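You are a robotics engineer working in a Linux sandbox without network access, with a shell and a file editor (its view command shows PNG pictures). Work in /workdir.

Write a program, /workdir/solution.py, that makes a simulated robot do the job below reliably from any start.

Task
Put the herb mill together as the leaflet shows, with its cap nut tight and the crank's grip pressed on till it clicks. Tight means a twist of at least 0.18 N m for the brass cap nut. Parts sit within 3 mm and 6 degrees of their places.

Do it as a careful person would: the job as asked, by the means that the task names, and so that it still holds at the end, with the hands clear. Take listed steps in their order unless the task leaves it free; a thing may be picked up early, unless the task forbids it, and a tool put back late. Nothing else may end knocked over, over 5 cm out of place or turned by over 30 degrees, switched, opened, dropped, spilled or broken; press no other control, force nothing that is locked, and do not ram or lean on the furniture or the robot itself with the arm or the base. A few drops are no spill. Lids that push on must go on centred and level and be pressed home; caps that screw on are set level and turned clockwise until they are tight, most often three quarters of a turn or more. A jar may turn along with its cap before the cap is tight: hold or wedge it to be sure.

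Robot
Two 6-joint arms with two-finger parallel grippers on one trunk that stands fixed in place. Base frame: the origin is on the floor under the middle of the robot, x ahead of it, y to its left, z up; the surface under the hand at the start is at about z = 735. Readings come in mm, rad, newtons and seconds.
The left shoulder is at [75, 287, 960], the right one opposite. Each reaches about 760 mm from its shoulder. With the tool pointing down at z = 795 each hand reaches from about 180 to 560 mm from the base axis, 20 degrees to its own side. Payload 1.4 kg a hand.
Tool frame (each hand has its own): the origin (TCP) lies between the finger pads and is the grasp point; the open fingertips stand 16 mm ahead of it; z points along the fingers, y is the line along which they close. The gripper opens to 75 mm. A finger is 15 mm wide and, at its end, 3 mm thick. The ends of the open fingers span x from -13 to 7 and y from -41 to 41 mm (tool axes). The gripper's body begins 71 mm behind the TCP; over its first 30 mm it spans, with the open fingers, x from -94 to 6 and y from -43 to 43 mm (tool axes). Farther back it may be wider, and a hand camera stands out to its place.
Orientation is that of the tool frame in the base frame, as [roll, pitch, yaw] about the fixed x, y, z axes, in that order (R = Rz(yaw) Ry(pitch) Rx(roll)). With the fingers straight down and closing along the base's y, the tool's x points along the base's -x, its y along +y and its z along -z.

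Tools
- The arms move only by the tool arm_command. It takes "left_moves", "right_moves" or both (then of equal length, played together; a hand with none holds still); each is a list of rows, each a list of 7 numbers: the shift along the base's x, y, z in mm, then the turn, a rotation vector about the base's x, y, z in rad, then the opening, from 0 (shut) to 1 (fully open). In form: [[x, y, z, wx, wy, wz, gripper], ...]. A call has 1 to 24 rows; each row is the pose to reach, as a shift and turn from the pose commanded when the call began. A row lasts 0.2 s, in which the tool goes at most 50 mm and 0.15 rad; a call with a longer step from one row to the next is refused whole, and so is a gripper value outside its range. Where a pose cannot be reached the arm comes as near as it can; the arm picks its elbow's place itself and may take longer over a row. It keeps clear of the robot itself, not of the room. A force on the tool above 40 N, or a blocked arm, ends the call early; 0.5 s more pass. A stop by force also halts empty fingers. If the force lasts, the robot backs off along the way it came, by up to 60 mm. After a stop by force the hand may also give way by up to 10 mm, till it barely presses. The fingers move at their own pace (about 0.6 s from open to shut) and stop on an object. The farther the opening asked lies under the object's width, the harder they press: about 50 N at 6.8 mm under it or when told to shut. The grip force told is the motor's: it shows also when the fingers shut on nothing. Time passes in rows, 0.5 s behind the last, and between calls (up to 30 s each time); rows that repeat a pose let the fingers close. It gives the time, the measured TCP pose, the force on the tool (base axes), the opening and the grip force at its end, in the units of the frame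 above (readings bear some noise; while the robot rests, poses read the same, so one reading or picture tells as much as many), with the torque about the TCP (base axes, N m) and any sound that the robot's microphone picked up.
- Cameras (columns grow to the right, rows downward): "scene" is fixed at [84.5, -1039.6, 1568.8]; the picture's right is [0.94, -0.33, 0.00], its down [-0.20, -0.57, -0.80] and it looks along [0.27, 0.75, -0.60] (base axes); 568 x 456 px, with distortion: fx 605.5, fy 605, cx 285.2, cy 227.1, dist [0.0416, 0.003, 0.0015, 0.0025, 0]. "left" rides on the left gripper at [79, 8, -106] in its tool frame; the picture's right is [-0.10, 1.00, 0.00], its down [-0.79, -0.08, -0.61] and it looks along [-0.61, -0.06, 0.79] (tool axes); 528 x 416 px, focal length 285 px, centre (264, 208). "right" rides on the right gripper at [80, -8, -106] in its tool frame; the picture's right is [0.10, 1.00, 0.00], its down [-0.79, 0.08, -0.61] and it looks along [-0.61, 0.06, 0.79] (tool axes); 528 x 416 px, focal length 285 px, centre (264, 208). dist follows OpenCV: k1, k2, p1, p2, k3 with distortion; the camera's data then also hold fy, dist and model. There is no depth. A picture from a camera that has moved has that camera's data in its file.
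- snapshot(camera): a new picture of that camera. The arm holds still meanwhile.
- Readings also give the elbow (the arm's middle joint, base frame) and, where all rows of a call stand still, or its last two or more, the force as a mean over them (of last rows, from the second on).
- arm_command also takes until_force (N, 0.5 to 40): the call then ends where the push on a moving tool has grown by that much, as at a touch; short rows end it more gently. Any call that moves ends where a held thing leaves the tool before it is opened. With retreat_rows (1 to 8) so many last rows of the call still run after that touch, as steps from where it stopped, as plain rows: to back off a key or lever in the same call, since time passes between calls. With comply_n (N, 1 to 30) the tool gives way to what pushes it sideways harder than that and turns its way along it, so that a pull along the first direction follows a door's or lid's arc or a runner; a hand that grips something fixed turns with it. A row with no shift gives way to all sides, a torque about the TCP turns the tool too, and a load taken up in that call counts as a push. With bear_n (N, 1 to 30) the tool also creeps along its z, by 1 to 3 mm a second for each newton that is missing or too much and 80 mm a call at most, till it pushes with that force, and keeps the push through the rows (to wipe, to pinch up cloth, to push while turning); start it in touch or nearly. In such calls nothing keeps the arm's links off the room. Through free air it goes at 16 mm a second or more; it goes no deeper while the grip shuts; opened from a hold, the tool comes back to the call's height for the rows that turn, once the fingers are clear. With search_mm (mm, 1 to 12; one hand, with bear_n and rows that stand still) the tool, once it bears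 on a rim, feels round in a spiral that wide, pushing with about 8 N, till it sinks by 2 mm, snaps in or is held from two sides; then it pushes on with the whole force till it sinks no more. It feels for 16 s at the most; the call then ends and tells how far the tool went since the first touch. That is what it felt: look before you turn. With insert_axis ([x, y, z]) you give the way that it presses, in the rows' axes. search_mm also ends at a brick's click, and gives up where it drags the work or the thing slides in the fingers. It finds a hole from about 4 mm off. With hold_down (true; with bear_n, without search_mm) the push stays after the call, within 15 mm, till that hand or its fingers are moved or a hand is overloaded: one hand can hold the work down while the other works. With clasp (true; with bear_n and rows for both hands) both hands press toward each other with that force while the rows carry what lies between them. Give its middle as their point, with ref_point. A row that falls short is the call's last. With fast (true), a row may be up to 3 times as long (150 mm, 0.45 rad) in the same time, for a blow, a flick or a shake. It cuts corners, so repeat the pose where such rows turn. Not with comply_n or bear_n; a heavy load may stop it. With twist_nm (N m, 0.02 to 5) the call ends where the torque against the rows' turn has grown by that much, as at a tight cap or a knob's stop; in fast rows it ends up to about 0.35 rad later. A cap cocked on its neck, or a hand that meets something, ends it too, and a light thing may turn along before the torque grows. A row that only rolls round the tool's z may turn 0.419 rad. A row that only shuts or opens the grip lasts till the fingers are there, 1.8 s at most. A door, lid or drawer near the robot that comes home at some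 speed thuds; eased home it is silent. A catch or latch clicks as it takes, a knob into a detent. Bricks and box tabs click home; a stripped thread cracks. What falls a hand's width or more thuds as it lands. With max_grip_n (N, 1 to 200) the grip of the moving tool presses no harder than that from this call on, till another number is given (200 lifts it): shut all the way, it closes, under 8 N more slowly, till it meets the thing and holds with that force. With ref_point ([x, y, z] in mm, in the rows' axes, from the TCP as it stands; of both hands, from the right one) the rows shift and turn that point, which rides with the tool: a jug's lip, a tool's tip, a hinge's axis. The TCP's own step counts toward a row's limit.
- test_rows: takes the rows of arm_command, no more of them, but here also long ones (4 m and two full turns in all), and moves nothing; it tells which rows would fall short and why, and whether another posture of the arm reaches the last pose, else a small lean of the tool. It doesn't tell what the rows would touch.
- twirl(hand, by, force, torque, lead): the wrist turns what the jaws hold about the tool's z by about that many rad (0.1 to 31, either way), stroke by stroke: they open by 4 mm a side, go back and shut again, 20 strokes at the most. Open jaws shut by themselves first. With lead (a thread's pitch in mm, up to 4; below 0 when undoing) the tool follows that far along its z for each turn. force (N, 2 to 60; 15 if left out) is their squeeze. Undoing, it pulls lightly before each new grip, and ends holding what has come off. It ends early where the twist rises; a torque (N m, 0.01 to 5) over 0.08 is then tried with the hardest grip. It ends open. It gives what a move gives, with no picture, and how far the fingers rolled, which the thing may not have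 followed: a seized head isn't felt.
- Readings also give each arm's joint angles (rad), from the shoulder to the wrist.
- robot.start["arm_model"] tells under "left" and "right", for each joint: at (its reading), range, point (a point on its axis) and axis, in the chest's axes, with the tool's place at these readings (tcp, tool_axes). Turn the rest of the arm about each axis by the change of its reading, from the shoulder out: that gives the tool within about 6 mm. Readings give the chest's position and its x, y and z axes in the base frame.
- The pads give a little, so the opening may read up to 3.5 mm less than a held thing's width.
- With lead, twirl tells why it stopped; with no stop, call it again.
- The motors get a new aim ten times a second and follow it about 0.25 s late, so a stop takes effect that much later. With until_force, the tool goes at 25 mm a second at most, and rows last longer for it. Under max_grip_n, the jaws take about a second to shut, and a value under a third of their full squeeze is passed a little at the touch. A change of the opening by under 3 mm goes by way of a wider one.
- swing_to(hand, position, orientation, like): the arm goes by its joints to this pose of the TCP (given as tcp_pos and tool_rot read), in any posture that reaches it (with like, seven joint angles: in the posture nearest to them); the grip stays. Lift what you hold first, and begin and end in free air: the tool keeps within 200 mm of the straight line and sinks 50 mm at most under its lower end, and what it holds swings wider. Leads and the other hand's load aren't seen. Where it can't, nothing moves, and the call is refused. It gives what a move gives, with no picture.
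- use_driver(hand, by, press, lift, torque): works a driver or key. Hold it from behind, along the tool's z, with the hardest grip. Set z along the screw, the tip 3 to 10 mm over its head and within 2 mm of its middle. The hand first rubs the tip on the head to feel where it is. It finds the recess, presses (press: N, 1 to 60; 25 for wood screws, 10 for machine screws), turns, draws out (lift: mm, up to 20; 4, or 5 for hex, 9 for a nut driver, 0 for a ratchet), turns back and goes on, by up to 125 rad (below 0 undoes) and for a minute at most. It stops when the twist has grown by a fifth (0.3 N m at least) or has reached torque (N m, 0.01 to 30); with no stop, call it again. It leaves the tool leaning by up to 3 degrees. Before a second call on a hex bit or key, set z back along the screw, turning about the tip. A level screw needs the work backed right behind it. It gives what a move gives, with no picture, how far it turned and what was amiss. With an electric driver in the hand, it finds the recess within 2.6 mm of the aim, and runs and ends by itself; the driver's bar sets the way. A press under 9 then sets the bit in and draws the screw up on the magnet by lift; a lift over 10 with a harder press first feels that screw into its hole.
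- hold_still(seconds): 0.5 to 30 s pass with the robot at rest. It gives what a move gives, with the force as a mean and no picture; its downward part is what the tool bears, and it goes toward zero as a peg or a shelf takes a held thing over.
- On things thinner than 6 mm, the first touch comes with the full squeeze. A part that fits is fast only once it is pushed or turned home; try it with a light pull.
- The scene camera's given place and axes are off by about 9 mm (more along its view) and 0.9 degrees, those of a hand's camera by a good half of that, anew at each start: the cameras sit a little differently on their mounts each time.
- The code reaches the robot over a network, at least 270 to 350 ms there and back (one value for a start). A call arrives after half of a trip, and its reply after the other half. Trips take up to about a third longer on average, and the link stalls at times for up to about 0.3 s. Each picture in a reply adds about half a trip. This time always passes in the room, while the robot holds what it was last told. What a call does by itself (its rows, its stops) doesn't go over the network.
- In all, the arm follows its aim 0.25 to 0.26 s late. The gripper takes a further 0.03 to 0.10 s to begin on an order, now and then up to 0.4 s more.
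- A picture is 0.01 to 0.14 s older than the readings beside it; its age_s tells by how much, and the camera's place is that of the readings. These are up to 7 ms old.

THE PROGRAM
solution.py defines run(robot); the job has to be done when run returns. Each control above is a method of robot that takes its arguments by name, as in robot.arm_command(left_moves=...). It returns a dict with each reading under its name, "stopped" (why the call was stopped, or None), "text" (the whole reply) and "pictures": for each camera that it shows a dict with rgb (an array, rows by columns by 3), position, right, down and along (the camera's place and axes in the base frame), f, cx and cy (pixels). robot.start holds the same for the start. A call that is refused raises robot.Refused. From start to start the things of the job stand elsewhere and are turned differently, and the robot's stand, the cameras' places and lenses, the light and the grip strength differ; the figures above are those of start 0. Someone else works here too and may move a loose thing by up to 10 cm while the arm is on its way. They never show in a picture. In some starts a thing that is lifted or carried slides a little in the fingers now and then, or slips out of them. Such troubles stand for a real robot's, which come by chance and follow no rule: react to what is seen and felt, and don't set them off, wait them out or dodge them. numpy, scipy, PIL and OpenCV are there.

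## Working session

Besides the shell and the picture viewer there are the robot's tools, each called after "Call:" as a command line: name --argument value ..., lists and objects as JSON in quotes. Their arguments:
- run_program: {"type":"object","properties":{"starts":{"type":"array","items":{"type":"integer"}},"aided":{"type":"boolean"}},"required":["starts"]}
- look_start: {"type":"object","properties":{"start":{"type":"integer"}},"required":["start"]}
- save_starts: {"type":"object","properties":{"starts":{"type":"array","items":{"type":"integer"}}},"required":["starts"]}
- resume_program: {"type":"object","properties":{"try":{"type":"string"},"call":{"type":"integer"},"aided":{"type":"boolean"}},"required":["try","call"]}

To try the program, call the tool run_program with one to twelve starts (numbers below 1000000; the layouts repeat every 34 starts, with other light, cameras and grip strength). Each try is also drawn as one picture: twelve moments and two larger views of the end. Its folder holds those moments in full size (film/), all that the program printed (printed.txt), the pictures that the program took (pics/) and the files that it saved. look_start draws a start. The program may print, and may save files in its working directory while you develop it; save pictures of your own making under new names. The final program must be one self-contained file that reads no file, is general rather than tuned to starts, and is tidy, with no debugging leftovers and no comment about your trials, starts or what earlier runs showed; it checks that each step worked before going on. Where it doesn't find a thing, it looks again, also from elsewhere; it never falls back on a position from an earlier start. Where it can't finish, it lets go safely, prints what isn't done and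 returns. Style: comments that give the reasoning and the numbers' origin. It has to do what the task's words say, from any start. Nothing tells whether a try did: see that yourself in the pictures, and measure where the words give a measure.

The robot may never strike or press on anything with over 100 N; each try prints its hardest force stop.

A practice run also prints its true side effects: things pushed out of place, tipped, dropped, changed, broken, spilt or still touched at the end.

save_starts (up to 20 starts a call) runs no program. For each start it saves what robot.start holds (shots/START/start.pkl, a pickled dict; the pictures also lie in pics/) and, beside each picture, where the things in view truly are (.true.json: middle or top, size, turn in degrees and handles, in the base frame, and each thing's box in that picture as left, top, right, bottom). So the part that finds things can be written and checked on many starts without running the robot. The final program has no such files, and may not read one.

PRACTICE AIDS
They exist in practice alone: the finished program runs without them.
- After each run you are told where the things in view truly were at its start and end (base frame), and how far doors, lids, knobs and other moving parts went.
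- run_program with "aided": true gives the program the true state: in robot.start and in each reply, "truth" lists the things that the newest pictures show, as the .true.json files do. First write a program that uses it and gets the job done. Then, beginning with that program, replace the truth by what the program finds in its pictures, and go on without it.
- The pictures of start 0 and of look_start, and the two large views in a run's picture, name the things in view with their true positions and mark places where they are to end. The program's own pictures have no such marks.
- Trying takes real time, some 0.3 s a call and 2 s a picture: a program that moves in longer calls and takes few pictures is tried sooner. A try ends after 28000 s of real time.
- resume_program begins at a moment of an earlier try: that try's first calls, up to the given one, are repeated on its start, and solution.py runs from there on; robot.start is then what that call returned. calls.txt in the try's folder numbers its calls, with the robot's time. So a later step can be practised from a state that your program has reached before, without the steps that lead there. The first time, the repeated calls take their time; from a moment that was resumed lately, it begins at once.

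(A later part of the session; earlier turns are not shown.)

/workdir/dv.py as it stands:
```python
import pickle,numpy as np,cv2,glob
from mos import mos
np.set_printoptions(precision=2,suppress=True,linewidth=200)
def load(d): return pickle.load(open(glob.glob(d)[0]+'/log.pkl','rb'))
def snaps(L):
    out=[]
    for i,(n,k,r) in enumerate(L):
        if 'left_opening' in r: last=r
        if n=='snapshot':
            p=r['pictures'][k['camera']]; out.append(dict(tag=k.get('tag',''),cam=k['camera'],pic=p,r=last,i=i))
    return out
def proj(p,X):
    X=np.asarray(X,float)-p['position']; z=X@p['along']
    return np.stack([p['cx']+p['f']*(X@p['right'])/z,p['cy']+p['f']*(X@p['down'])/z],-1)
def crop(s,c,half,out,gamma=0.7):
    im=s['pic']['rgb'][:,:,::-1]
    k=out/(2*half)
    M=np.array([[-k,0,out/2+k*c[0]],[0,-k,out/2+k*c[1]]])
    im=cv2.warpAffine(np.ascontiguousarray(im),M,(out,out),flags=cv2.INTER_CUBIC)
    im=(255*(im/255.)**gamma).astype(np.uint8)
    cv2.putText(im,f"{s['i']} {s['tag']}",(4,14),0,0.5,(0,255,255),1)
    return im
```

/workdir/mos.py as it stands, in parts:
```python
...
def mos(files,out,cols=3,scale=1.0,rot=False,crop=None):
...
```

```bash
cd /workdir; cat src/a_geom.py src/b_shape.py; cat dfit.py
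```

```text
import itertools
from types import SimpleNamespace

import cv2
import numpy as np
from scipy.spatial.transform import Rotation

# ---------------------------------------------------------------------------
# Poses: 4x4 matrices, in mm. Angles are in degrees unless they are joint angles.
# ---------------------------------------------------------------------------

UP = np.array([0.0, 0.0, 1.0])


def rodrigues(vector):
    return cv2.Rodrigues(np.asarray(vector, float))[0]


def rotvec(matrix):
    return Rotation.from_matrix(matrix).as_rotvec()


def rot_x(angle):
    return rodrigues([np.radians(angle), 0, 0])


def rot_y(angle):
    return rodrigues([0, np.radians(angle), 0])


def rot_z(angle):
    return rodrigues([0, 0, np.radians(angle)])


def pose(place=(0, 0, 0), turn=None):
    out = np.eye(4)
    out[:3, 3] = place
    if turn is not None:
        out[:3, :3] = turn
    return out


def inv(T):
    return pose(-T[:3, :3].T @ T[:3, 3], T[:3, :3].T)


def apply(T, points):
    return np.asarray(points, float) @ T[:3, :3].T + T[:3, 3]


def shifted(T, by):
    return pose(T[:3, 3] + by, T[:3, :3])


def nudged(T, step):
    """T shifted by step[:3] and turned about its own origin by step[3:] (outer axes)."""
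    return pose(T[:3, 3] + step[:3], rodrigues(step[3:]) @ T[:3, :3])


def gap(to, start):
    """The step that nudges `start` onto `to`."""
    return np.r_[to[:3, 3] - start[:3, 3], rotvec(to[:3, :3] @ start[:3, :3].T)]


def norm(vector):
    return float(np.linalg.norm(vector))


def unit(vector):
    return np.asarray(vector, float) / max(norm(vector), 1e-9)


def wrap(angle, period=360.0):
    return (angle + period / 2) % period - period / 2


def heading(vector):
    return float(np.degrees(np.arctan2(vector[1], vector[0])))


def yaw_of(T):
    return heading([T[0, 0] + T[1, 1], T[1, 0] - T[0, 1]])


def tilt_of(T):
    return float(np.degrees(np.arccos(np.clip(T[2, 2], -1, 1))))


def swing_between(a, b):
    """The least rotation that takes direction a to direction b."""
    axis = np.cross(a, b)
    return rodrigues(unit(axis) * np.arctan2(norm(axis), a @ b))


# ---------------------------------------------------------------------------
# Shapes: the edges that a camera can see of a thing, and its solids, which hide edges.
# ---------------------------------------------------------------------------

class Shape:
    def __init__(self, spacing=1.5):
        self.spacing = spacing
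        self.points = np.zeros((0, 3))
        self.tangents = np.zeros((0, 3))
        self.strands = np.zeros(0, int)     # which line or circle each point lies on
        self.curved = []                    # turned surfaces: their outline depends on the view
        self.solids = []

    def _add(self, points, tangents):
        number = self.strands.max(initial=-1) + 1
        self.points = np.vstack([self.points, points])
        self.tangents = np.vstack([self.tangents, tangents])
        self.strands = np.r_[self.strands, np.full(len(points), number)]

    def _along(self, length):
        count = max(2, int(length / self.spacing + 0.37))
        return (np.arange(count)[:, None] + 0.5) / count

    def line(self, a, b):
        a, b = np.asarray(a, float), np.asarray(b, float)
        share = self._along(norm(b - a))
        self._add(a + share * (b - a), np.tile(unit(b - a), (len(share), 1)))
        return self

    def circle(self, radius, z, frame=np.eye(4), arc=(0, 360)):
        first, last = np.radians(arc)
        angle = first + (last - first) * self._along(radius * (last - first))[:, 0]
        cos, sin, zero = np.cos(angle), np.sin(angle), 0 * angle
        self._add(apply(frame, np.c_[radius * cos, radius * sin, z + zero]),
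                  np.c_[-sin, cos, zero] @ frame[:3, :3].T)
        return self

    def prism(self, corners, low, high, edges=True, uprights=True):
        """An upright prism over a convex polygon whose corners run anticlockwise."""
        corners = np.asarray(corners, float)
        following = np.roll(corners, -1, 0)
        if edges:
            for a, b in zip(corners, following):
                self.line([*a, low], [*b, low]).line([*a, high], [*b, high])
                if uprights:
                    self.line([*a, low], [*a, high])
        normals = (following - corners)[:, ::-1] * [1, -1]
        normals /= np.linalg.norm(normals, axis=1)[:, None]
        limits = (normals * corners).sum(1) - 0.3
        self.solids.append(lambda X: (X[:, 2] > low + 0.3) & (X[:, 2] < high - 0.3)
                           & (X[:, :2] @ normals.T < limits).all(1))
        return self

    def box(self, x0, x1, y0, y1, low, high, edges=True):
        return self.prism([(x0, y0), (x1, y0), (x1, y1), (x0, y1)], low, high, edges)

    def lathe(self, profile, circles, outlines, frame=np.eye(4)):
        """A turned solid. profile: the (radius, z) corners of its section; circles: those
        corners that show as an edge; outlines: those sides (from corner i to the next)
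        whose outline shows."""
        profile = np.asarray(profile, float)
        for i in circles:
            self.circle(*profile[i], frame)
        for i in outlines:
            a, b = profile[i], profile[i + 1]
            self.curved.append((frame, a + self._along(norm(b - a)) * (b - a), unit(b - a)[::-1] * [1, -1]))
        # The section as a raster of 0.2 mm, shaved by 0.4 mm so that edges don't hide themselves.
        base = profile[:, 1].min() - 1
        mirrored = np.where(profile[:, :1] == 0, profile - [1, 0], profile)
        section = np.zeros((int(np.ptp(profile[:, 1]) * 5) + 12, int(profile[:, 0].max() * 5) + 8), np.uint8)
        cv2.fillPoly(section, [np.round((mirrored - [0, base]) * 5).astype(np.int32)], 1)
        section = cv2.erode(section, cv2.getStructuringElement(cv2.MORPH_ELLIPSE, (5, 5))) > 0
        back = inv(frame)

        def inside(X):
            X = apply(back, X)
            row = np.clip((X[:, 2] - base) * 5 + 0.5, 0, section.shape[0] - 1).astype(int)
            col = np.minimum(np.hypot(X[:, 0], X[:, 1]) * 5 + 0.5, section.shape[1] - 1).astype(int)
            return section[row, col]
        self.solids.append(inside)
        return self

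    def contour(self, eye):
        """Edge points as seen from `eye`, each with the normal of the plane through the eye
        that touches the edge there, its strand, and whether the edge is there at all."""
        points, normals, strands = [self.points], [np.cross(self.tangents, self.points - eye)], [self.strands]
        present = [np.ones(len(self.points), bool)]
        for number, (frame, samples, (n_r, n_z)) in enumerate(self.curved):
            local = apply(inv(frame), eye)
            r, z = samples.T
            cos = (n_r * r + n_z * (z - local[2])) / (n_r * np.hypot(*local[:2]) + 1e-9)
            for side in (0, 1):
                angle = np.arctan2(local[1], local[0]) + (2 * side - 1) * np.arccos(np.clip(cos, -1, 1))
                c, s = np.cos(angle), np.sin(angle)
                points.append(apply(frame, np.c_[r * c, r * s, z]))
                normals.append(np.c_[n_r * c, n_r * s, n_z + 0 * c] @ frame[:3, :3].T)
                strands.append(np.full(len(r), 500 + 2 * number + side))
                present.append(np.abs(cos) < 0.97)
        return np.vstack(points), np.vstack(normals), np.concatenate(strands), np.concatenate(present)

    def hides(self, points, eye):
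        """Which of the points this shape hides from the eye: rays are probed every 1.5 mm."""
        low, high = self.bounds()
        rays = eye - points
        rays /= np.linalg.norm(rays, axis=1)[:, None]
        ends = (np.array([low, high])[:, None] - points) / np.where(np.abs(rays) < 1e-6, 1e-6, rays)
        near, far = np.maximum(ends.min(0).max(1), 0), ends.max(0).min(1)
        steps = np.arange(0.7, norm(high - low), 1.5)
        ray, step = np.nonzero(near[:, None] + steps < far[:, None])
        probes = points[ray] + rays[ray] * (near[ray] + steps[step])[:, None]
        hidden = np.zeros(len(points), bool)
        for solid in self.solids:
            hidden[ray[solid(probes)]] = True
        return hidden

    def bounds(self):
        if not hasattr(self, 'limits'):
            cloud = np.vstack([self.contour(np.array(eye))[0] for eye in ([1e4, 0, 1.0], [0, 1e4, 1.0])])
            self.limits = cloud.min(0) - 1, cloud.max(0) + 1
        return self.limits


# development bundle adjuster: camera poses + shape dimensions
exec(open('/workdir/src/a_geom.py').read()); exec(open('/workdir/src/b_shape.py').read())
from dv import *
class V:
    def __init__(s,sn):
        p=sn['pic']; s.sn=sn; s.rgb=p['rgb']; s.f=p['f']; s.c=np.array([p['cx'],p['cy']])
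        s.T0=pose(p['position'],Rotation.from_matrix(np.c_[p['right'],p['down'],p['along']]).as_matrix()); s.T=s.T0.copy()
        s.im=cv2.GaussianBlur(np.sqrt(s.rgb.astype(np.float32))*16,(0,0),0.6)
        s.mask=np.zeros(s.rgb.shape[:2],np.uint8)
        s.mask[172:,:]=1
    def px(s,Xc): return s.c+s.f*Xc[...,:2]/Xc[...,2:]
    def grad(s):
        gx=cv2.Scharr(s.im,-1,1,0)/32; gy=cv2.Scharr(s.im,-1,0,1)/32
        a,b,c=(gx*gx).sum(2),(gx*gy).sum(2),(gy*gy).sum(2)
        out=[]
        for k in range(12):
            t=np.pi*k/12; C,S=np.cos(t),np.sin(t)
            m=np.sqrt(np.maximum(a*C*C+2*b*C*S+c*S*S,0)); o=np.sqrt(np.maximum(a*S*S-2*b*C*S+c*C*C,0))
            e=np.maximum(m-o,0); e=e/(e+5); e[s.mask>0]=0.15
            out.append(np.pad(cv2.GaussianBlur(e,(0,0),1.0),100,constant_values=0.15))
        return out
def visible(v,sh,To):
    M=inv(v.T)@To; eye=inv(M)[:3,3]
    X,N,st,ok=sh.contour(eye); ok=ok&~sh.hides(X,eye)
    Xc=apply(M,X); uv=v.px(Xc); n=(N@M[:3,:3].T)[:,:2]; n/=np.linalg.norm(n,axis=1)[:,None]+1e-9
    ok&=(uv[:,0]>3)&(uv[:,1]>3)&(uv[:,0]<524)&(uv[:,1]<412)
    ok[ok]&=v.mask[uv[ok,1].astype(int),uv[ok,0].astype(int)]==0
    return X,uv,n,ok
def coarse(v,sh,To,rad=35):
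    G=v.grad(); best=None; T=v.T.copy()
    d=To[:3,3]-T[:3,3]
    for roll in (-4,-2,0,2,4):
      for sc in (-0.04,0,0.04):
        v.T=nudged(T,np.r_[d*sc,unit(d)*np.radians(roll)])
        X,uv,n,ok=visible(v,sh,To); S=np.zeros((2*rad+1,2*rad+1),np.float32)
        for (x,y),k in zip(np.round(uv[ok]).astype(int)+100,np.round(np.arctan2(n[ok,1],n[ok,0])*12/np.pi).astype(int)%12):
            S+=G[k][y-rad:y+rad+1,x-rad:x+rad+1]
        S/=max(ok.sum(),1); y,x=np.unravel_index(S.argmax(),S.shape)
        if best is None or S.max()>best[0]:
            m=uv[ok].mean(0); a=np.r_[(m-v.c)/v.f,1]; b=np.r_[(m+[x-rad,y-rad]-v.c)/v.f,1]
            best=(S.max(),v.T@pose(turn=swing_between(unit(b),unit(a))))
    v.T=best[1]; return best[0]
def edges(v,uv,n,rad):
    s=np.arange(-rad-1,rad+1.01,0.5); t=n[:,::-1]*[1,-1]
    acc=0
    for k in (-1,0,1):
        P=(uv[:,None]+s[None,:,None]*n[:,None]+k*t[:,None]-0.5).astype(np.float32)
        acc=acc+cv2.remap(v.im,P[...,0],P[...,1],cv2.INTER_CUBIC,borderMode=cv2.BORDER_REPLICATE)/3
    g=np.linalg.norm(acc[:,2:]-acc[:,:-2],axis=2); s=s[1:-1]
    pk=(g[:,1:-1]>=g[:,:-2])&(g[:,1:-1]>g[:,2:])
    gm=g[:,1:-1]; off=s[1:-1]+0.25*(g[:,:-2]-g[:,2:])/np.minimum(g[:,:-2]-2*gm+g[:,2:],-1e-6)
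    sc=pk*gm/(gm+8)*np.exp(-0.5*(np.where(pk,off,0)/(0.6*rad))**2)
    j=sc.argmax(1); i=np.arange(len(j))
    return np.where(pk[i,j],off[i,j],0), np.where(pk[i,j],gm[i,j]/(gm[i,j]+8),0)
def bundle(items,build,dims,free,rads=(5,4,3,2,2,1.5,1.5),sig=(30,0.2),dsig=3):
    dims=dict(dims)
    for rad in rads:
        sh=build(dims); pert=[build({**dims,k:dims[k]+1e-6}) for k in free]; nd=len(free)
        H=np.eye(nd)/dsig**2; b=np.zeros(nd); back=[]; rr=[]
        for v,To in items:
            X,uv,n,ok=visible(v,sh,To); M=inv(v.T)@To; eye=inv(M)[:3,3]
            X,uv,n=X[ok],uv[ok],n[ok]
            if len(X)<10: continue
            r,w=edges(v,uv,n,rad); w=w/(1+(r/(0.3*rad))**2)
            Xc=apply(M,X); g=np.c_[n,-(n*Xc[:,:2]).sum(1)/Xc[:,2]]*v.f/Xc[:,2:]
            go=g@M[:3,:3]; gw=go@To[:3,:3].T; Xw=X@To[:3,:3].T
            J=np.c_[gw,np.cross(Xw,gw)]
            Jd=np.array([((p.contour(eye)[0][ok]-X)*go).sum(1)*1e6 for p in pert]).reshape(nd,len(X)).T
            Hc=(J.T*w)@J+np.diag([1/sig[0]**2]*3+[1/sig[1]**2]*3); bc=(J.T*w)@r; C=(J.T*w)@Jd
            Hi=np.linalg.inv(Hc); H+=(Jd.T*w)@Jd-C.T@Hi@C; b+=(Jd.T*w)@r-C.T@Hi@bc
            back.append((v,To,Hi,bc,C)); v.q=np.mean(np.abs(r[w>0.1])<0.6)*np.mean(w>0.1); rr.append(v.q)
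        dd=np.linalg.solve(H,b) if nd else np.zeros(0)
        for k,x in zip(free,dd): dims[k]+=x
        for v,To,Hi,bc,C in back:
            st=Hi@(bc-C@dd); v.T=To@inv(nudged(To,st))@v.T
    print('q',np.round(np.mean(rr),2),{k:round(float(dims[k]),2) for k in free})
    return dims
def show(v,sh,To,out=440,half=None,dots=True):
    X,uv,n,ok=visible(v,sh,To)
    if ok.sum()==0: return np.zeros((out,out,3),np.uint8)
    lo,hi=uv[ok].min(0),uv[ok].max(0); c=(lo+hi)/2; half=half or (hi-lo).max()/2+12
    im=crop(v.sn,c-0.5,half,out); k=out/(2*half)
    if dots:
        for p in uv[ok]: cv2.circle(im,tuple(np.round((out/2-k*(p-c))*16).astype(int).tolist()),12,(0,255,0),-1,cv2.LINE_AA,4)
    return im
def truth(L):
    T={}
    for n,k,r in L:
        for t in r.get('truth',[]): T[t['name']]=t
    return T
def tpose(t): return pose([*t['centre'][:2],t['foot_top_z'][0]],rot_z(t['yaw']))
```

```bash
cd /workdir; cat m_mill.py; cat m5.py; cat dv.py; cat mos.py; cat tab.py
```

```text
from dfit import *
def mill(d):
    d=SimpleNamespace(**d); s=Shape(2.0)
    s.box(-d.b,d.b,-d.b,d.b,d.z0,d.z1)
    s.box(-d.w,-d.o,-d.wf,d.wb,d.zb,d.zu,False).box(d.o,d.w,-d.wf,d.wb,d.zb,d.zu,False).box(-d.w,d.w,d.wb-10,d.wb,d.zb,d.zu,False)
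    for x in (-1,1):
        for a,y in ((d.w,-d.wf),(d.o,-d.wf),(d.w,d.wb)): s.line([x*a,y,d.zb],[x*a,y,d.zu])
        s.line([x*d.w,-d.wf,d.zb],[x*d.w,d.wb,d.zb]).line([x*d.w,-d.wf,d.zb],[x*d.o,-d.wf,d.zb])
    s.line([-d.w,d.wb,d.zb],[d.w,d.wb,d.zb])
    s.box(-d.t,d.t,-d.tf,d.tb,d.zu,d.zt)
    s.lathe([(d.ri,d.zt),(d.ro,d.zt),(d.ro,d.zc),(d.ri,d.zc)],[1],[1])
    for r in (d.ri,d.ro):
        a=np.degrees(np.arcsin(d.n/r))
        s.circle(r,d.zc,arc=(a,180-a)).circle(r,d.zc,arc=(180+a,360-a))
    for x in (-1,1):
        for y in (-1,1): s.line([x*np.sqrt(d.ri**2-d.n**2),y*d.n,d.zc],[x*np.sqrt(d.ro**2-d.n**2),y*d.n,d.zc])
    s.lathe([(0,d.zt),(d.rp,d.zt),(d.rp,d.zp-3),(d.rq,d.zp),(0,d.zp)],[3],[1,2])
    return s
D=dict(b=69.4,z0=3,z1=8.6,zb=10.2,w=49.6,o=28.8,wf=49.5,wb=50,zu=50,t=54,tf=50,tb=54,zt=57.6,ri=28.3,ro=34.85,zc=73.6,n=6.1,rp=4.1,rq=2.9,zp=83.6)
if __name__=='__main__':
    items=[]
    for st in (14,21,33):
        L=load(f'runs/006_start{st}'); To=tpose(truth(L)['mill body'])
        for s in snaps(L):
            if s['tag']=='cal': items.append((V(s),To))
    sh=mill(D); sub=items[::4]
    for v,To in sub: coarse(v,sh,To)
    D=bundle(sub,mill,D,[],(6,5,4))
    D=bundle(sub,mill,D,list(D),(5,5,4,4,3,3,2,2))
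    sh=mill(D)
    mos([show(v,sh,To) for v,To in sub[::3]],'v/a.png',4)
from dfit import *
from kin import Kin
import sys
out=pickle.load(open('cal.pkl','rb'))
def design(K,r,h,T0):
    q=np.array(r[h+'_joint angles'])[[0,1,3,4,5,6]]
    p,R,P,Ax=K.fk(q); c=T0[:3,3]; Rc=T0[:3,:3]
    return np.hstack([np.vstack([np.cross(Ax,c-P).T,Ax.T]),np.block([[Rc,0*Rc],[0*Rc,Rc]])])
def dataset():
    items={}
    for st in (14,21,33):
        L=load(f'runs/006_start{st}'); d=L[0][2]; tr=truth(L)
        for h in ('left','right'):
            K=Kin(d['arm_model'][h],np.array(d['chest position']),d['chest axes'])
            O=[o for o in out if o['st']==st and o['h']==h and o['q']>0.75]
            W=np.array([1,1,1,200,200,200.])
            AA=np.vstack([design(K,o['r'],h,o['T0'])*W[:,None] for o in O]); y=np.concatenate([gap(o['T'],o['T0'])*W for o in O])
            pr=np.array([.03]*6+[4]*3+[.007]*3); x=np.linalg.solve(AA.T@AA+np.diag(1/pr**2),AA.T@y)
            for s in snaps(L):
                if s['cam']!=h or s['tag']=='cal': continue
                v=V(s); v.T=nudged(v.T0,design(K,s['r'],h,v.T0)@x); v.x=x; v.st=st
                name=' '.join(s['tag'].split()[:-2])
                if s['tag'].startswith('grip'): items.setdefault('fingers',[]).append(v); continue
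                t=[t for t in L[s['i']][2]['truth'] if t['name']==name]
                if t and t[0]['tilt']==0: items.setdefault(name,[]).append((v,tpose(t[0])))
    return items
def screen(d):
    d=SimpleNamespace(**d)
    return Shape(1).lathe([(d.rh,0),(d.R,0),(d.R,d.t),(d.ri,d.t),(d.ri,1),(d.r,1),(d.r,d.H),(d.rh,d.H)],[1,2,3,6,7],[5])
def ring(d):
    d=SimpleNamespace(**d)
    s=Shape(1).lathe([(d.ri,0),(d.R,0),(d.R,d.h1),(d.rt,d.H),(d.ri,d.H)],[1,3,4],[1,2])
    return s.box(d.R-1,d.L,-d.w,d.w,d.z0,d.z1).box(-d.L,1-d.R,-d.w,d.w,d.z0,d.z1)
def cone(d):
    d=SimpleNamespace(**d)
    s=Shape(1).lathe([(0,0),(d.R,0),(d.rc,d.zc),(d.r,d.zc),(d.r,d.zs),(d.rt,d.zs),(d.rt,d.zq),(d.rt,d.H-2),(d.re,d.H),(0,d.H)],[1,2,4,8],[1,3,6,7])
    return s.box(-d.a,d.a,-d.a,d.a,d.zs,d.zq)
def hopper(d):
    d=SimpleNamespace(**d)
    return Shape().lathe([(d.rb-3,0),(d.rb,0),(d.rb,d.z1),(d.R,d.z2),(d.R,d.H),(d.ri,d.H),(d.ri,d.z3),(d.rh,d.z4)],[1,4,5,7],[1,2,3])
def lid(d):
    d=SimpleNamespace(**d)
    return Shape().lathe([(d.rh,0),(d.rb,0),(d.rb,d.z1-1),(d.R,d.z1),(d.r,d.z2),(d.r,d.H),(d.rh,d.H)],[1,3,4,5,6],[4])
def spacer(d):
    d=SimpleNamespace(**d)
    return Shape(1).lathe([(d.rh,0),(d.R,0),(d.R,d.H),(d.rh,d.H)],[1,2,3],[1])
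def nut(d):
    d=SimpleNamespace(**d)
    return Shape(1).lathe([(0,0),(d.R,0),(d.R,d.z1),(9,d.z2),(4.5,d.z3),(0,d.H)],[1,2],[1,2,3])
def grip(d):
    d=SimpleNamespace(**d)
    return Shape(1).lathe([(0,0),(d.r0,0),(d.r1,6),(d.r2,12),(d.r3,18),(d.r4,24),(d.r5,d.z5),(5,d.z6),(0,35)],[1,6],[1,2,3,4,5,6])
def crank(d):
    d=SimpleNamespace(**d); s=Shape(1)
    half=[(d.x0,-d.w+3),(d.x0+3,-d.w),(d.x1,-d.w),(d.xp,-d.e),(d.xp+0.55*d.l,-d.e*0.83),(d.xp+d.l,-d.e*0.3)]
    s.prism(half+[(x,-y) for x,y in half[::-1]],0,d.t,uprights=False)
    c=[(d.xh+x*d.a,y*d.a,d.t) for x,y in ((1,1),(-1,1),(-1,-1),(1,-1))]
    for i in range(4): s.line(c[i],c[i-1])
    return s.lathe([(0,d.t),(d.rp,d.t),(d.rp,d.H-2.5),(d.re,d.H),(0,d.H)],[1,3],[1,2],pose([d.xp,0,0]))
def cbox(d):
    d=SimpleNamespace(**d); s=Shape()
    for a in ((-d.w,-d.wi,d.yf,d.yb),(d.wi,d.w,d.yf,d.yb),(-d.w,d.w,d.ybi,d.yb),(-d.w,d.w,d.yf,d.yfi)): s.box(*a,0,d.h,False)
    for w,y0,y1,z in ((d.w,d.yf,d.yb,0),(d.w,d.yf,d.yb,d.h),(d.wi,d.yfi,d.ybi,d.h),(d.wi,d.yfi,d.ybi,d.fl)):
        c=[(-w,y0,z),(w,y0,z),(w,y1,z),(-w,y1,z)]
        for i in range(4): s.line(c[i],c[i-1])
    for x in (-1,1): s.line([x*d.w,d.yb,0],[x*d.w,d.yb,d.h])
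    s.box(-d.W,d.W,d.yp,d.yf,d.z0,d.H)
    return s.lathe([(0,0),(d.rn,0),(d.rn,d.k1),(d.rk,d.k2),(d.rk,d.k3),(0,d.k3)],[4],[1,2,3],pose([0,d.yp,d.zk],rot_x(90)))
P={'brass screen':(screen,dict(rh=4.4,R=27.3,t=2.5,ri=24.5,r=8.5,H=14),[]),
'ring burr':(ring,dict(ri=21.5,R=27.8,h1=25,rt=25.5,H=30,L=34.5,w=4,z0=10,z1=16),[]),
'cone burr':(cone,dict(R=16,rc=8,zc=22,r=6,zs=91,rt=3,zq=98,H=111,re=2,a=4),[]),
'red hopper':(hopper,dict(rb=32,z1=14,R=47,z2=41,H=51,ri=44,z3=42,rh=21,z4=14),['z3']),
'hopper lid':(lid,dict(rh=6.5,rb=42,z1=7,R=47.3,r=12,z2=13,H=25),[]),
'white spacer':(spacer,dict(rh=6.5,R=11,H=14),[]),
'brass cap nut':(nut,dict(R=13.3,z1=14,z2=17.5,z3=19.2,H=19.6),['H']),
'crank grip':(grip,dict(r0=8,r1=11,r2=13,r3=14,r4=13.5,r5=11,z5=32,z6=34.5),[]),
'crank':(crank,dict(x0=-45,w=12,x1=-20,xp=37,e=8,l=8,t=7,xh=-33,a=4.4,rp=4,H=26,re=2.5),['x0']),
'catch box':(cbox,dict(w=27.5,wi=24,yf=-28,yb=53.5,ybi=50,yfi=-24,h=36,fl=3,W=34,yp=-34,z0=0.5,H=39,rn=4,k1=8,rk=8.5,k2=11,k3=19.5,zk=20),['yb'])}
if __name__=='__main__':
    I=dataset(); ims=[]
    for n,(b,D,fix) in P.items():
        it=I[n]; print(n,len(it)); sh=b(D)
        for v,To in it:
            T=v.T.copy(); coarse(v,sh,To,20)
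            c=apply(inv(v.T),To[:3,3]); v.T=pose(To[:3,3]-T[:3,:3]@c,T[:3,:3])
        free=[k for k in D if k not in fix]
        D=bundle(it,b,D,[],(4,3,3),sig=(0.3,0.002))
        D=bundle(it,b,D,free,(4,4,3,3,2.5,2,2,1.5,1.5),sig=(0.15,0.001),dsig=0.5)
        ims+=[show(v,b(D),To,330) for v,To in (it[0],it[-2],it[len(it)//2])]
    mos(ims,'v/a.png',6)
import pickle,numpy as np,cv2,glob
from mos import mos
np.set_printoptions(precision=2,suppress=True,linewidth=200)
def load(d): return pickle.load(open(glob.glob(d)[0]+'/log.pkl','rb'))
def snaps(L):
    out=[]
    for i,(n,k,r) in enumerate(L):
        if 'left_opening' in r: last=r
        if n=='snapshot':
            p=r['pictures'][k['camera']]; out.append(dict(tag=k.get('tag',''),cam=k['camera'],pic=p,r=last,i=i))
    return out
def proj(p,X):
    X=np.asarray(X,float)-p['position']; z=X@p['along']
    return np.stack([p['cx']+p['f']*(X@p['right'])/z,p['cy']+p['f']*(X@p['down'])/z],-1)
def crop(s,c,half,out,gamma=0.7):
    im=s['pic']['rgb'][:,:,::-1]
    k=out/(2*half)
    M=np.array([[-k,0,out/2+k*c[0]],[0,-k,out/2+k*c[1]]])
    im=cv2.warpAffine(np.ascontiguousarray(im),M,(out,out),flags=cv2.INTER_CUBIC)
    im=(255*(im/255.)**gamma).astype(np.uint8)
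    cv2.putText(im,f"{s['i']} {s['tag']}",(4,14),0,0.5,(0,255,255),1)
    return im
import cv2,numpy as np,sys
def mos(files,out,cols=3,scale=1.0,rot=False,crop=None):
    ims=[]
    for f in files:
        im=cv2.imread(f) if isinstance(f,str) else f
        if crop: im=im[crop[1]:crop[3],crop[0]:crop[2]]
        if rot: im=im[::-1,::-1]
        im=cv2.resize(im,None,fx=scale,fy=scale,interpolation=cv2.INTER_CUBIC if scale>1 else cv2.INTER_AREA)
        if isinstance(f,str): cv2.putText(im,f.split('/')[-1][:-4],(4,14),0,0.5,(0,255,255),1)
        ims.append(im)
    H=max(i.shape[0] for i in ims); W=max(i.shape[1] for i in ims)
    ims=[cv2.copyMakeBorder(i,0,H-i.shape[0],0,W-i.shape[1],0) for i in ims]
    while len(ims)%cols: ims.append(np.zeros_like(ims[0]))
    cv2.imwrite(out,np.vstack([np.hstack(ims[i:i+cols]) for i in range(0,len(ims),cols)]))
import json,glob,pickle,numpy as np
T={}
for s in range(34):
    d={}
    for f in glob.glob(f'shots/{s}/pics/*.true.json'):
        for t in json.load(open(f))['things']: d[t['name']]=t
    T[s]=d
names=sorted({n for d in T.values() for n in d})
print(names)
for n in names[7:]:
    print(n, {tuple(d[n]['size']) for d in T.values() if n in d})
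    print('  ',' | '.join(f"{s}:{d[n]['centre'][0]:.0f},{d[n]['centre'][1]:.0f},{d[n]['centre'][2]:.0f} y{d[n]['yaw']:.0f}"+(f" t{d[n]['tilt']}" if d[n]['tilt'] else '') for s,d in T.items() if n in d))
```

View /workdir/start0/pics/000_scene.png

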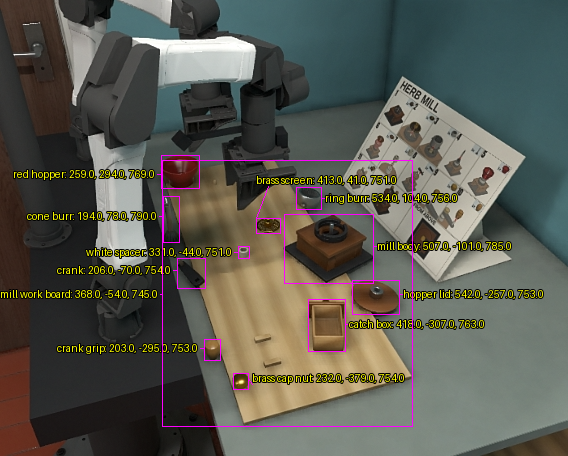

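```bash
cd /workdir; python3 tab.py; ls runs/006_start14 runs/006_start14/pics | head -40; cat runs/006_start14/printed.txt | tail -40; cat shots/0/pics/000_scene.true.json | head -c 3000
```

```text
['brass cap nut', 'brass screen', 'catch box', 'cone burr', 'crank', 'crank grip', 'door lever', 'hopper lid', 'mill body', 'mill leaflet', 'mill work board', 'red hopper', 'ring burr', 'white spacer']
hopper lid {(95.0, 95.0, 25.0)}
   0:542,-257,753 y173 t8 | 1:504,-218,756 y119 | 2:620,-238,756 y1 | 3:468,-370,756 y179 | 4:629,-345,754 y-7 t9 | 5:486,-204,756 y-90 | 6:469,-147,756 y79 | 7:394,-279,756 y-77 | 8:361,-247,756 y141 | 9:438,-161,756 y-81 | 10:483,-83,756 y-89 | 11:454,-426,756 y-69 | 12:572,-91,756 y71 | 13:362,-43,756 y25 | 14:575,-273,756 y-153 | 15:530,-188,756 y-90 | 16:503,-268,756 y-171 | 17:623,-38,755 y-125 t10 | 18:498,-289,756 y-108 | 19:518,-184,756 y83 | 20:695,-312,748 y-21 | 21:424,-266,756 y-90 | 22:454,-150,756 y11 | 23:486,-104,756 y-90 | 24:592,-169,753 y-28 t7 | 25:663,-279,748 y-95 t1 | 26:484,43,754 y-60 t9 | 27:322,-65,756 y21 | 28:281,88,756 y73 | 29:597,-300,753 y1 t8 | 30:599,-183,753 y-54 t8 | 31:475,-347,756 y10 | 32:573,-370,756 y175 | 33:541,-263,756 y26
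mill body {(140.0, 140.0, 84.0)}
   0:507,-101,785 y-160 t3 | 1:417,-62,786 y-90 | 2:604,-102,786 y4 | 3:576,-154,783 y-11 t5 | 4:433,-20,786 y-92 | 5:545,-46,785 y7 t2 | 6:509,9,784 y-72 t5 | 7:470,-112,786 y-151 | 8:418,44,786 y105 | 9:508,47,786 y96 | 10:563,87,784 y-60 t5 | 11:387,-167,786 y-90 | 12:489,81,786 y22 | 13:628,-119,784 y28 t5 | 14:409,32,786 y0 | 15:514,-18,786 y-90 | 16:404,-72,786 y19 | 17:558,142,786 y-103 | 18:474,-33,786 y15 | 19:509,52,786 y74 | 20:632,-22,783 y-67 t5 | 21:414,-121,786 y-5 | 22:445,41,786 y89 | 23:493,56,786 y26 | 24:592,34,782 y177 t5 | 25:605,-104,785 y-79 t2 | 26:315,-78,786 y-178 | 27:471,-84,786 y-90 | 28:454,28,786 y-144 | 29:565,-61,784 y180 t2 | 30:574,4,784 y-173 t6 | 31:505,-98,786 y-90 | 32:574,-123,786 y-24 t3 | 33:471,-84,786 y-90
mill leaflet {(420.0, 193.0, 265.0)}
   7:734,-96,868 y-106 | 26:711,-67,868 y-95
mill work board {(800.0, 300.0, 20.0)}
   0:368,-54,745 y-90 | 1:357,-62,745 y-90 | 2:498,-27,745 y-89 | 3:411,-134,745 y-90 | 4:461,-34,745 y-90 | 5:411,-34,745 y-90 | 6:358,15,745 y-91 | 7:362,-93,745 y-90 | 8:311,16,745 y-90 | 9:411,16,745 y-90 | 10:405,86,745 y-89 | 11:361,-134,745 y-90 | 12:422,57,745 y-88 | 13:461,-34,745 y-90 | 14:461,16,745 y-90 | 15:454,-18,745 y-90 | 17:461,116,745 y-90 | 18:368,-122,745 y-87 | 19:405,34,745 y-90 | 20:456,6,745 y-90 | 21:349,-96,745 y-90 | 22:361,16,745 y-90 | 23:411,66,745 y-90 | 24:411,66,745 y-90 | 25:483,-94,745 y-95 | 26:313,-87,745 y-91 | 27:411,-84,745 y-90 | 28:361,16,745 y-90 | 29:424,-67,745 y-91 | 30:418,-8,745 y-89 | 31:445,-98,745 y-90 | 32:445,-130,745 y-90 | 33:411,-84,745 y-90
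red hopper {(94.0, 94.0, 51.0)}
   0:259,294,769 y-44 | 1:525,115,766 y107 t12 | 2:622,101,769 y3 | 3:376,42,769 y-168 | 4:532,175,769 y-54 | 5:582,214,766 y115 t11 | 6:448,282,769 y-155 | 7:387,82,769 y-92 | 8:298,314,769 y122 | 9:572,307,768 y174 t14 | 10:538,432,769 y-53 | 11:525,81,767 y-74 t13 | 12:477,239,769 y-88 | 13:619,297,768 y-103 t16 | 14:596,46,769 y156 | 15:352,92,769 y-21 | 16:610,91,769 y150 | 17:353,88,769 y-97 | 18:262,124,769 y-134 | 19:278,371,769 y92 | 20:601,337,769 y-30 | 21:475,62,769 y-25 | 22:500,257,769 y-12 | 23:543,281,769 y51 | 24:572,290,767 y-109 t14 | 25:640,165,769 y-154 | 26:268,325,768 y-72 t15 | 27:427,107,769 y-49 | 28:421,196,769 y-90 | 29:328,-76,769 y-12 | 30:579,323,766 y133 t11 | 31:481,66,769 y127 | 32:539,50,769 y21 | 33:425,72,769 y92
ring burr {(69.0, 56.0, 30.0)}
   0:534,104,756 y50 t13 | 1:507,258,759 y-79 | 2:556,362,759 y-133 | 3:280,-153,759 y6 | 4:337,145,759 y169 | 5:321,245,759 y132 | 6:407,162,759 y70 | 7:253,243,759 y-24 | 8:421,357,759 y-67 | 9:449,191,759 y5 | 10:316,95,759 y-119 | 11:378,103,759 y64 | 12:451,432,759 y9 | 13:457,354,759 y70 | 14:477,387,759 y2 | 15:317,253,759 y126 | 16:593,265,759 y46 | 17:389,252,759 y-98 | 18:271,-169,759 y31 | 19:389,219,759 y-117 | 20:412,162,759 y85 | 21:279,59,759 y160 | 22:330,195,759 y-168 | 23:306,349,759 y106 | 24:273,281,759 y-86 | 25:436,141,759 y-156 | 26:406,193,759 y113 | 27:583,59,755 y154 t11 | 28:368,392,759 y79 | 29:302,213,759 y116 | 30:287,210,759 y-99 | 31:323,170,759 y117 | 32:447,218,759 y41 | 33:344,-48,759 y-2
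white spacer {(22.0, 22.0, 14.0)}
   0:331,-44,751 y172 | 1:220,109,751 y142 | 2:540,73,751 y-99 | 3:551,151,751 y-127 | 4:647,184,742 y-69 | 5:310,33,751 y113 | 6:292,397,751 y-24 | 7:345,2,751 y-89 | 8:307,408,751 y167 | 9:351,343,751 y21 | 10:308,422,751 y-136 | 11:507,-177,751 y41 | 12:289,209,751 y-115 | 13:314,79,751 y141 | 14:514,187,751 y-157 | 15:449,183,751 y-141 | 16:606,-78,751 y47 | 17:586,261,751 y-125 | 18:305,-70,751 y-49 | 19:472,247,751 y100 | 20:351,26,751 y124 | 21:472,202,751 y47 | 22:376,297,751 y-150 | 23:314,126,751 y-114 | 24:240,201,742 y-51 | 25:346,-9,751 y45 | 26:316,174,751 y115 | 27:592,-194,742 y22 | 28:398,271,751 y-95 | 29:470,82,751 y-157 | 30:442,227,751 y160 | 31:661,116,742 y88 | 32:400,137,751 y49 | 33:268,27,751 y52
runs/006_start14:
calls.txt
film
film.png
log.pkl
pics
printed.txt
solution.py

runs/006_start14/pics:
000_left.json
000_left.png
000_right.json
000_right.png
000_scene.json
000_scene.png
003_scene.json
003_scene.png
006_left.json
006_left.png
010_left.json
010_left.png
013_left.json
013_left.png
017_left.json
017_left.png
020_left.json
020_left.png
024_left.json
024_left.png
028_left.json
028_left.png
031_left.json
031_left.png
035_left.json
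035_left.png
038_left.json
038_left.png
042_left.json
042_left.png
!! None ["left hand out of reach, approached as far as the arm can: row 15 (row 15: the arm can't take that pose from this posture; short by 18.0 mm and 0.017 rad)"]
!! None ["right hand out of reach, approached as far as the arm can: row 14 (row 14: the arm can't take that pose from this posture; short by 9.0 mm and 0.017 rad)"]
{"time_s": 0.0, "things": [{"name": "mill body", "centre": [507.0, -101.0, 785.0], "size": [140.0, 140.0, 84.0], "yaw": -160.0, "tilt": 3, "foot_top_z": [738.0, 831.0], "box": [284, 214, 373, 283]}, {"name": "brass screen", "centre": [413.0, 41.0, 751.0], "size": [55.0, 55.0, 14.0], "yaw": -24.0, "tilt": 0, "foot_top_z": [744.0, 758.0], "box": [256, 218, 280, 233]}, {"name": "ring burr", "centre": [534.0, 104.0, 756.0], "size": [69.0, 56.0, 30.0], "yaw": 50.0, "tilt": 13, "foot_top_z": [731.0, 780.0], "box": [296, 187, 321, 209]}, {"name": "cone burr", "centre": [194.0, 78.0, 790.0], "size": [34.0, 33.0, 111.0], "yaw": 3.0, "tilt": 0, "foot_top_z": [735.0, 846.0], "box": [163, 196, 179, 242]}, {"name": "red hopper", "centre": [259.0, 294.0, 769.0], "size": [94.0, 94.0, 51.0], "yaw": -44.0, "tilt": 0, "foot_top_z": [744.0, 795.0], "box": [161, 155, 199, 188]}, {"name": "hopper lid", "centre": [542.0, -257.0, 753.0], "size": [95.0, 95.0, 25.0], "yaw": 173.0, "tilt": 8, "foot_top_z": [733.0, 773.0], "box": [352, 280, 399, 314]}, {"name": "white spacer", "centre": [331.0, -44.0, 751.0], "size": [22.0, 22.0, 14.0], "yaw": 172.0, "tilt": 0, "foot_top_z": [744.0, 758.0], "box": [238, 246, 249, 258]}, {"name": "crank", "centre": [206.0, -70.0, 754.0], "size": [90.0, 24.0, 26.0], "yaw": 106.0, "tilt": 19, "foot_top_z": [734.0, 774.0], "box": [177, 258, 205, 288]}, {"name": "catch box", "centre":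 [418.0, -307.0, 763.0], "size": [68.0, 107.0, 39.0], "yaw": 161.0, "tilt": 0, "foot_top_z": [744.0, 783.0], "box": [308, 299, 345, 351]}, {"name": "brass cap nut", "centre": [232.0, -379.0, 754.0], "size": [27.0, 27.0, 20.0], "yaw": -122.0, "tilt": 0, "foot_top_z": [744.0, 763.0], "box": [233, 373, 248, 389]}, {"name": "crank grip", "centre": [203.0, -295.0, 753.0], "size": [28.0, 28.0, 35.0], "yaw": 56.0, "tilt": 0, "foot_top_z": [735.0, 770.0], "box": [204, 339, 220, 360]}, {"name": "mill work board", "centre": [368.0, -54.0, 745.0], "size": [800.0, 300.0, 20.0], "yaw": -90.0, "tilt": 0, "foot_top_z": [735.0, 755.0], "box": [162, 160, 412, 426]}]}
```

```bash
cd /workdir; export OPENBLAS_NUM_THREADS=1; python3 -c "
from dv import *
L=load('runs/005_start7'); S=snaps(L); print([(s['i'],s['tag']) for s in S])
L=load('runs/006_start21'); S=snaps(L); print([(s['i'],s['tag']) for s in S if s['tag']!='cal'])
ims=[s['pic']['rgb'][::-1,::-1,::-1] for s in S if s['tag']=='cal'][::8][:6]
mos(ims,'v/a.png',3)
"; cat runs/008_start26/solution.py | sed -n '62,140p'
```

```text
[(3, ''), (6, 'mill body 0 25'), (10, 'mill body 0 50'), (14, 'mill body -50 25'), (18, 'mill body 50 25'), (22, 'mill body -50 50'), (26, 'mill body 50 50'), (31, 'brass screen 0 0'), (35, 'brass screen 0 25'), (39, 'brass screen 0 50'), (44, 'ring burr 0 0'), (49, 'cone burr 0 25'), (53, 'cone burr 0 50'), (58, 'red hopper 0 0'), (62, 'red hopper 0 25'), (66, 'red hopper 0 50'), (71, 'hopper lid 0 0'), (75, 'hopper lid 0 25'), (79, 'hopper lid 0 50'), (84, 'white spacer 0 0'), (88, 'white spacer 0 25'), (92, 'white spacer 0 50'), (97, 'crank 0 0'), (101, 'crank 0 25'), (106, 'catch box 0 0'), (110, 'catch box 50 25'), (114, 'catch box 50 50'), (119, 'brass cap nut 0 0'), (123, 'brass cap nut 0 25'), (127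, 'brass cap nut 0 50'), (132, 'crank grip 0 0'), (136, 'crank grip 0 25')]
[(3, ''), (152, 'brass screen 0 0'), (156, 'brass screen -50 20'), (160, 'brass screen 50 35'), (165, 'ring burr 0 0'), (169, 'ring burr -50 20'), (174, 'cone burr 0 0'), (178, 'cone burr 50 35'), (183, 'red hopper -50 20'), (187, 'red hopper 50 35'), (191, 'red hopper 0 48'), (196, 'hopper lid 0 0'), (200, 'hopper lid -50 20'), (204, 'hopper lid 50 35'), (208, 'hopper lid 0 48'), (213, 'white spacer 0 0'), (217, 'white spacer -50 20'), (221, 'white spacer 50 35'), (225, 'white spacer 0 48'), (230, 'crank 0 0'), (234, 'crank -50 20'), (240, 'brass cap nut 0 0'), (244, 'brass cap nut -50 20'), (248, 'brass cap nut 50 35'), (253, 'crank grip -50 20'), (257, 'crank grip 50 35'), (261, 'crank grip 0 48'), (266, 'grip 0.75'), (268, 'grip 0.5'), (270, 'grip 0.25'), (272, 'grip 0'), (274, 'grip 1'), (277, 'grip 0.75'), (279, 'grip 0.5'), (281, 'grip 0.25'), (283, 'grip 0'), (285, 'grip 1'), (286, '')]
    def snap(s,h,tag=''):
        r=s.call('snapshot',camera=h); s.log[-1][1]['tag']=tag; return r
    def ok(s,h,p,R):
        az=np.arctan2(*(p[:2]-BASE[h])[::-1])
        q,e=s.K[h].ik(p,R,q=[az if h=='right' else -az,0.5,1.5,1,1.57,0])
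        return e<0.5
    def save(s): pickle.dump(s.log,open('log.pkl','wb'))
def run(robot):
    B=Bot(robot); np.set_printoptions(precision=2,suppress=True,linewidth=200)
    B.swing('left',[250,400,1000],R0); B.swing('right',[250,-400,1000],R0)
    rng=np.random.default_rng(0)
    for h,c,yaw in (('left',[400,330,800.],10),('right',[400,-300,800.],0)):
        K=B.K[h]; c=np.array(c); R=Rz(yaw)@R0
        def qq(p,R): return K.ik(p,R,q=np.array(B.last[h+'_joint angles'])[[0,1,3,4,5,6]])[0]
        def qm(): return qq(*B.pose(h))
        def send(qs,**k):
            p0,Rc=B.cmd[h]; rows=[]
            for q in qs:
                p,R_=K.fk(q)[:2]; rows.append([float(v) for v in np.r_[p-p0,rv(R_@Rc.T),B.g[h]]])
            B.cmd[h]=(p,R_); return B.call('arm_command',**{h+'_moves':rows},**k)
        B.swing(h,c+[0,0,100],R); B.go(h,c+[0,0,60],R,g=0,hold=3)
        F=np.array([5.5,18,14,9,9,9])/1000
        for trial in range(5):
            p=c+[0,0,60]+rng.uniform(-25,25,3); q=qq(p,R); B.go(h,p,R); a=(q-qm())*1000
            amp=np.linspace(1.6,0.5,12)*(-1)**np.arange(12)
            send([q+F*k for k in amp]+[q]); print('dither',a,(q-qm())*1000,B.pose(h)[0]-p)
        for trial in range(4):
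            p=c+[0,0,60]+rng.uniform(-25,25,3); q=qq(p,R); B.go(h,p,R); a=(q-qm())*1000
            amp=np.repeat(np.linspace(1.5,0.5,11)*(-1)**np.arange(11),2)
            send([q+F*k for k in amp]+[q]); print('dither2',a,(q-qm())*1000,B.pose(h)[0]-p)
        for trial in range(4):
            p=c+[0,0,60]+rng.uniform(-25,25,3); q=qq(p,R); B.go(h,p,R); qc=q.copy()
            for it in range(6):
                m=qm(); e=q-m; u=qc-m
                print(' servo',it,e*1000,u*1000,B.pose(h)[0]-p)
                s=np.sign(e); qc=np.where(np.abs(e)>0.0005,q+s*np.maximum(s*u,0.7*F),qc)
                send([qc,qc])
        B.go(h,c+[0,0,-25],R,hold=1)
        for z in list(range(772,734,-4))+list(range(740,772,8)):
            p=np.r_[c[:2],z]; r=B.go(h,p,R,hold=2); m=B.pose(h)
            print('press',z,m[0]-p,np.degrees(rv(m[1]@R.T)),(qq(p,R)-qm())*1000,r[h+'_force'],r[h+'_moment'])
            if r[h+'_force'][2]>25: break
        print(qm(),K.fk(qm())[2])
        B.go(h,c+[0,0,150],R)
    B.save()
```

View /workdir/v/a.png

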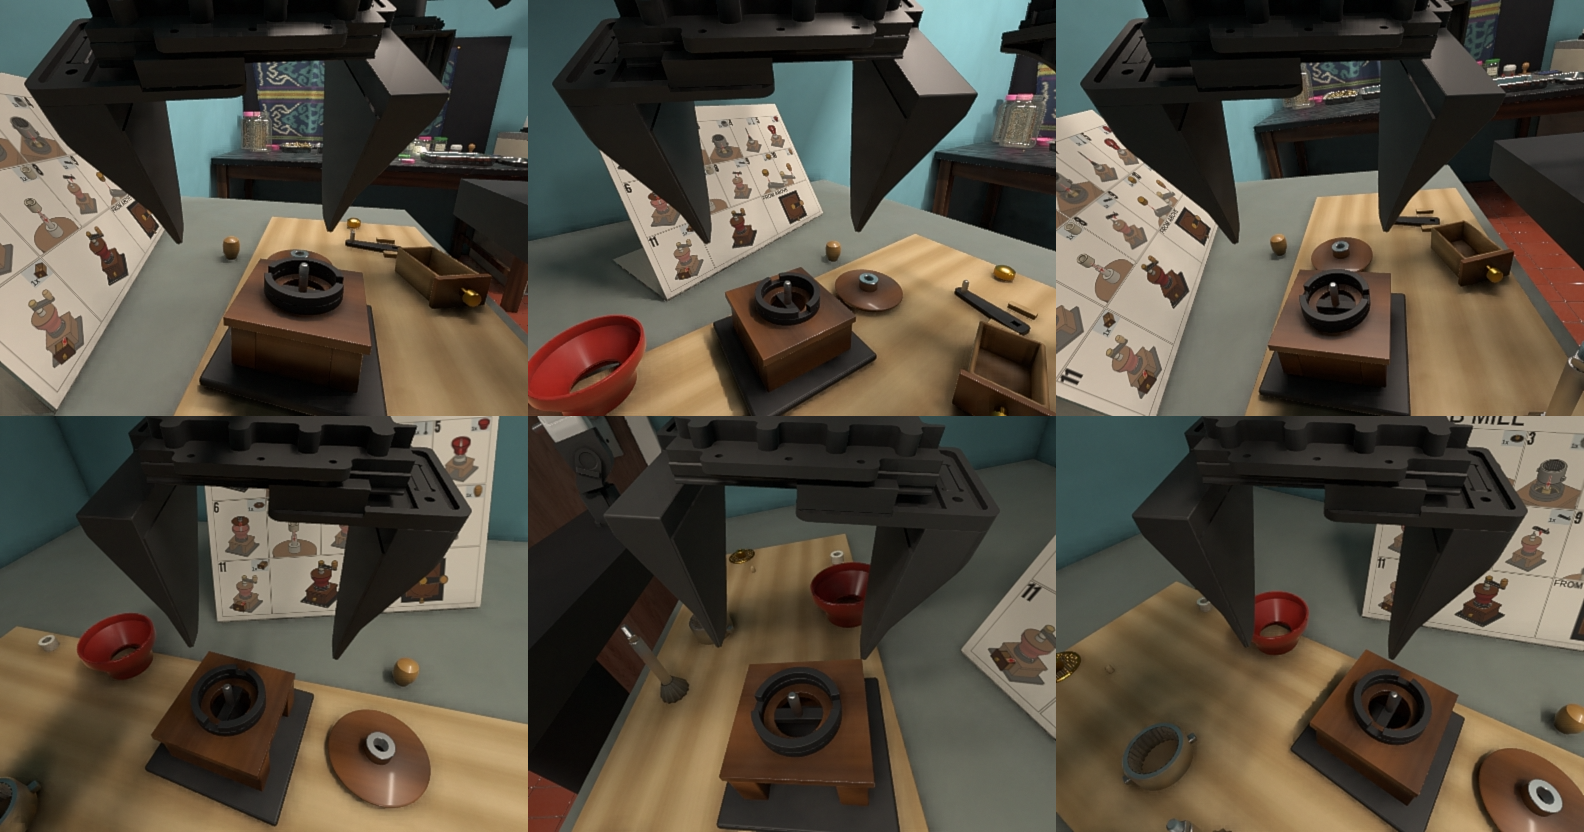

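```bash
cd /workdir; export OPENBLAS_NUM_THREADS=1; python3 -c "
from dv import *
L=load('runs/007_start33'); S=snaps(L); print([(s['i'],s['cam'],s['tag'],s['r'][s['cam']+'_opening']) for s in S])
F=[s for s in S if s['tag'].startswith('fing')]
g=lambda s:(255*(s['pic']['rgb'][:,:,::-1]/255.)**0.6).astype(np.uint8)
mos([g(s) for s in F][:6],'v/a.png',3)
"
```

```text
[(6, 'right', 'fing -48 1', 75.1), (8, 'right', 'fing -48 0', 75.1), (10, 'right', 'fing -3 0.5', 75.1), (12, 'right', 'fing 42 1', 75.1), (14, 'right', 'fing 42 0', 75.1), (16, 'right', 'fing -93 0.5', 75.1), (18, 'right', 'fing -138 1', 75.1), (20, 'right', 'fing -138 0', 75.1)]
```

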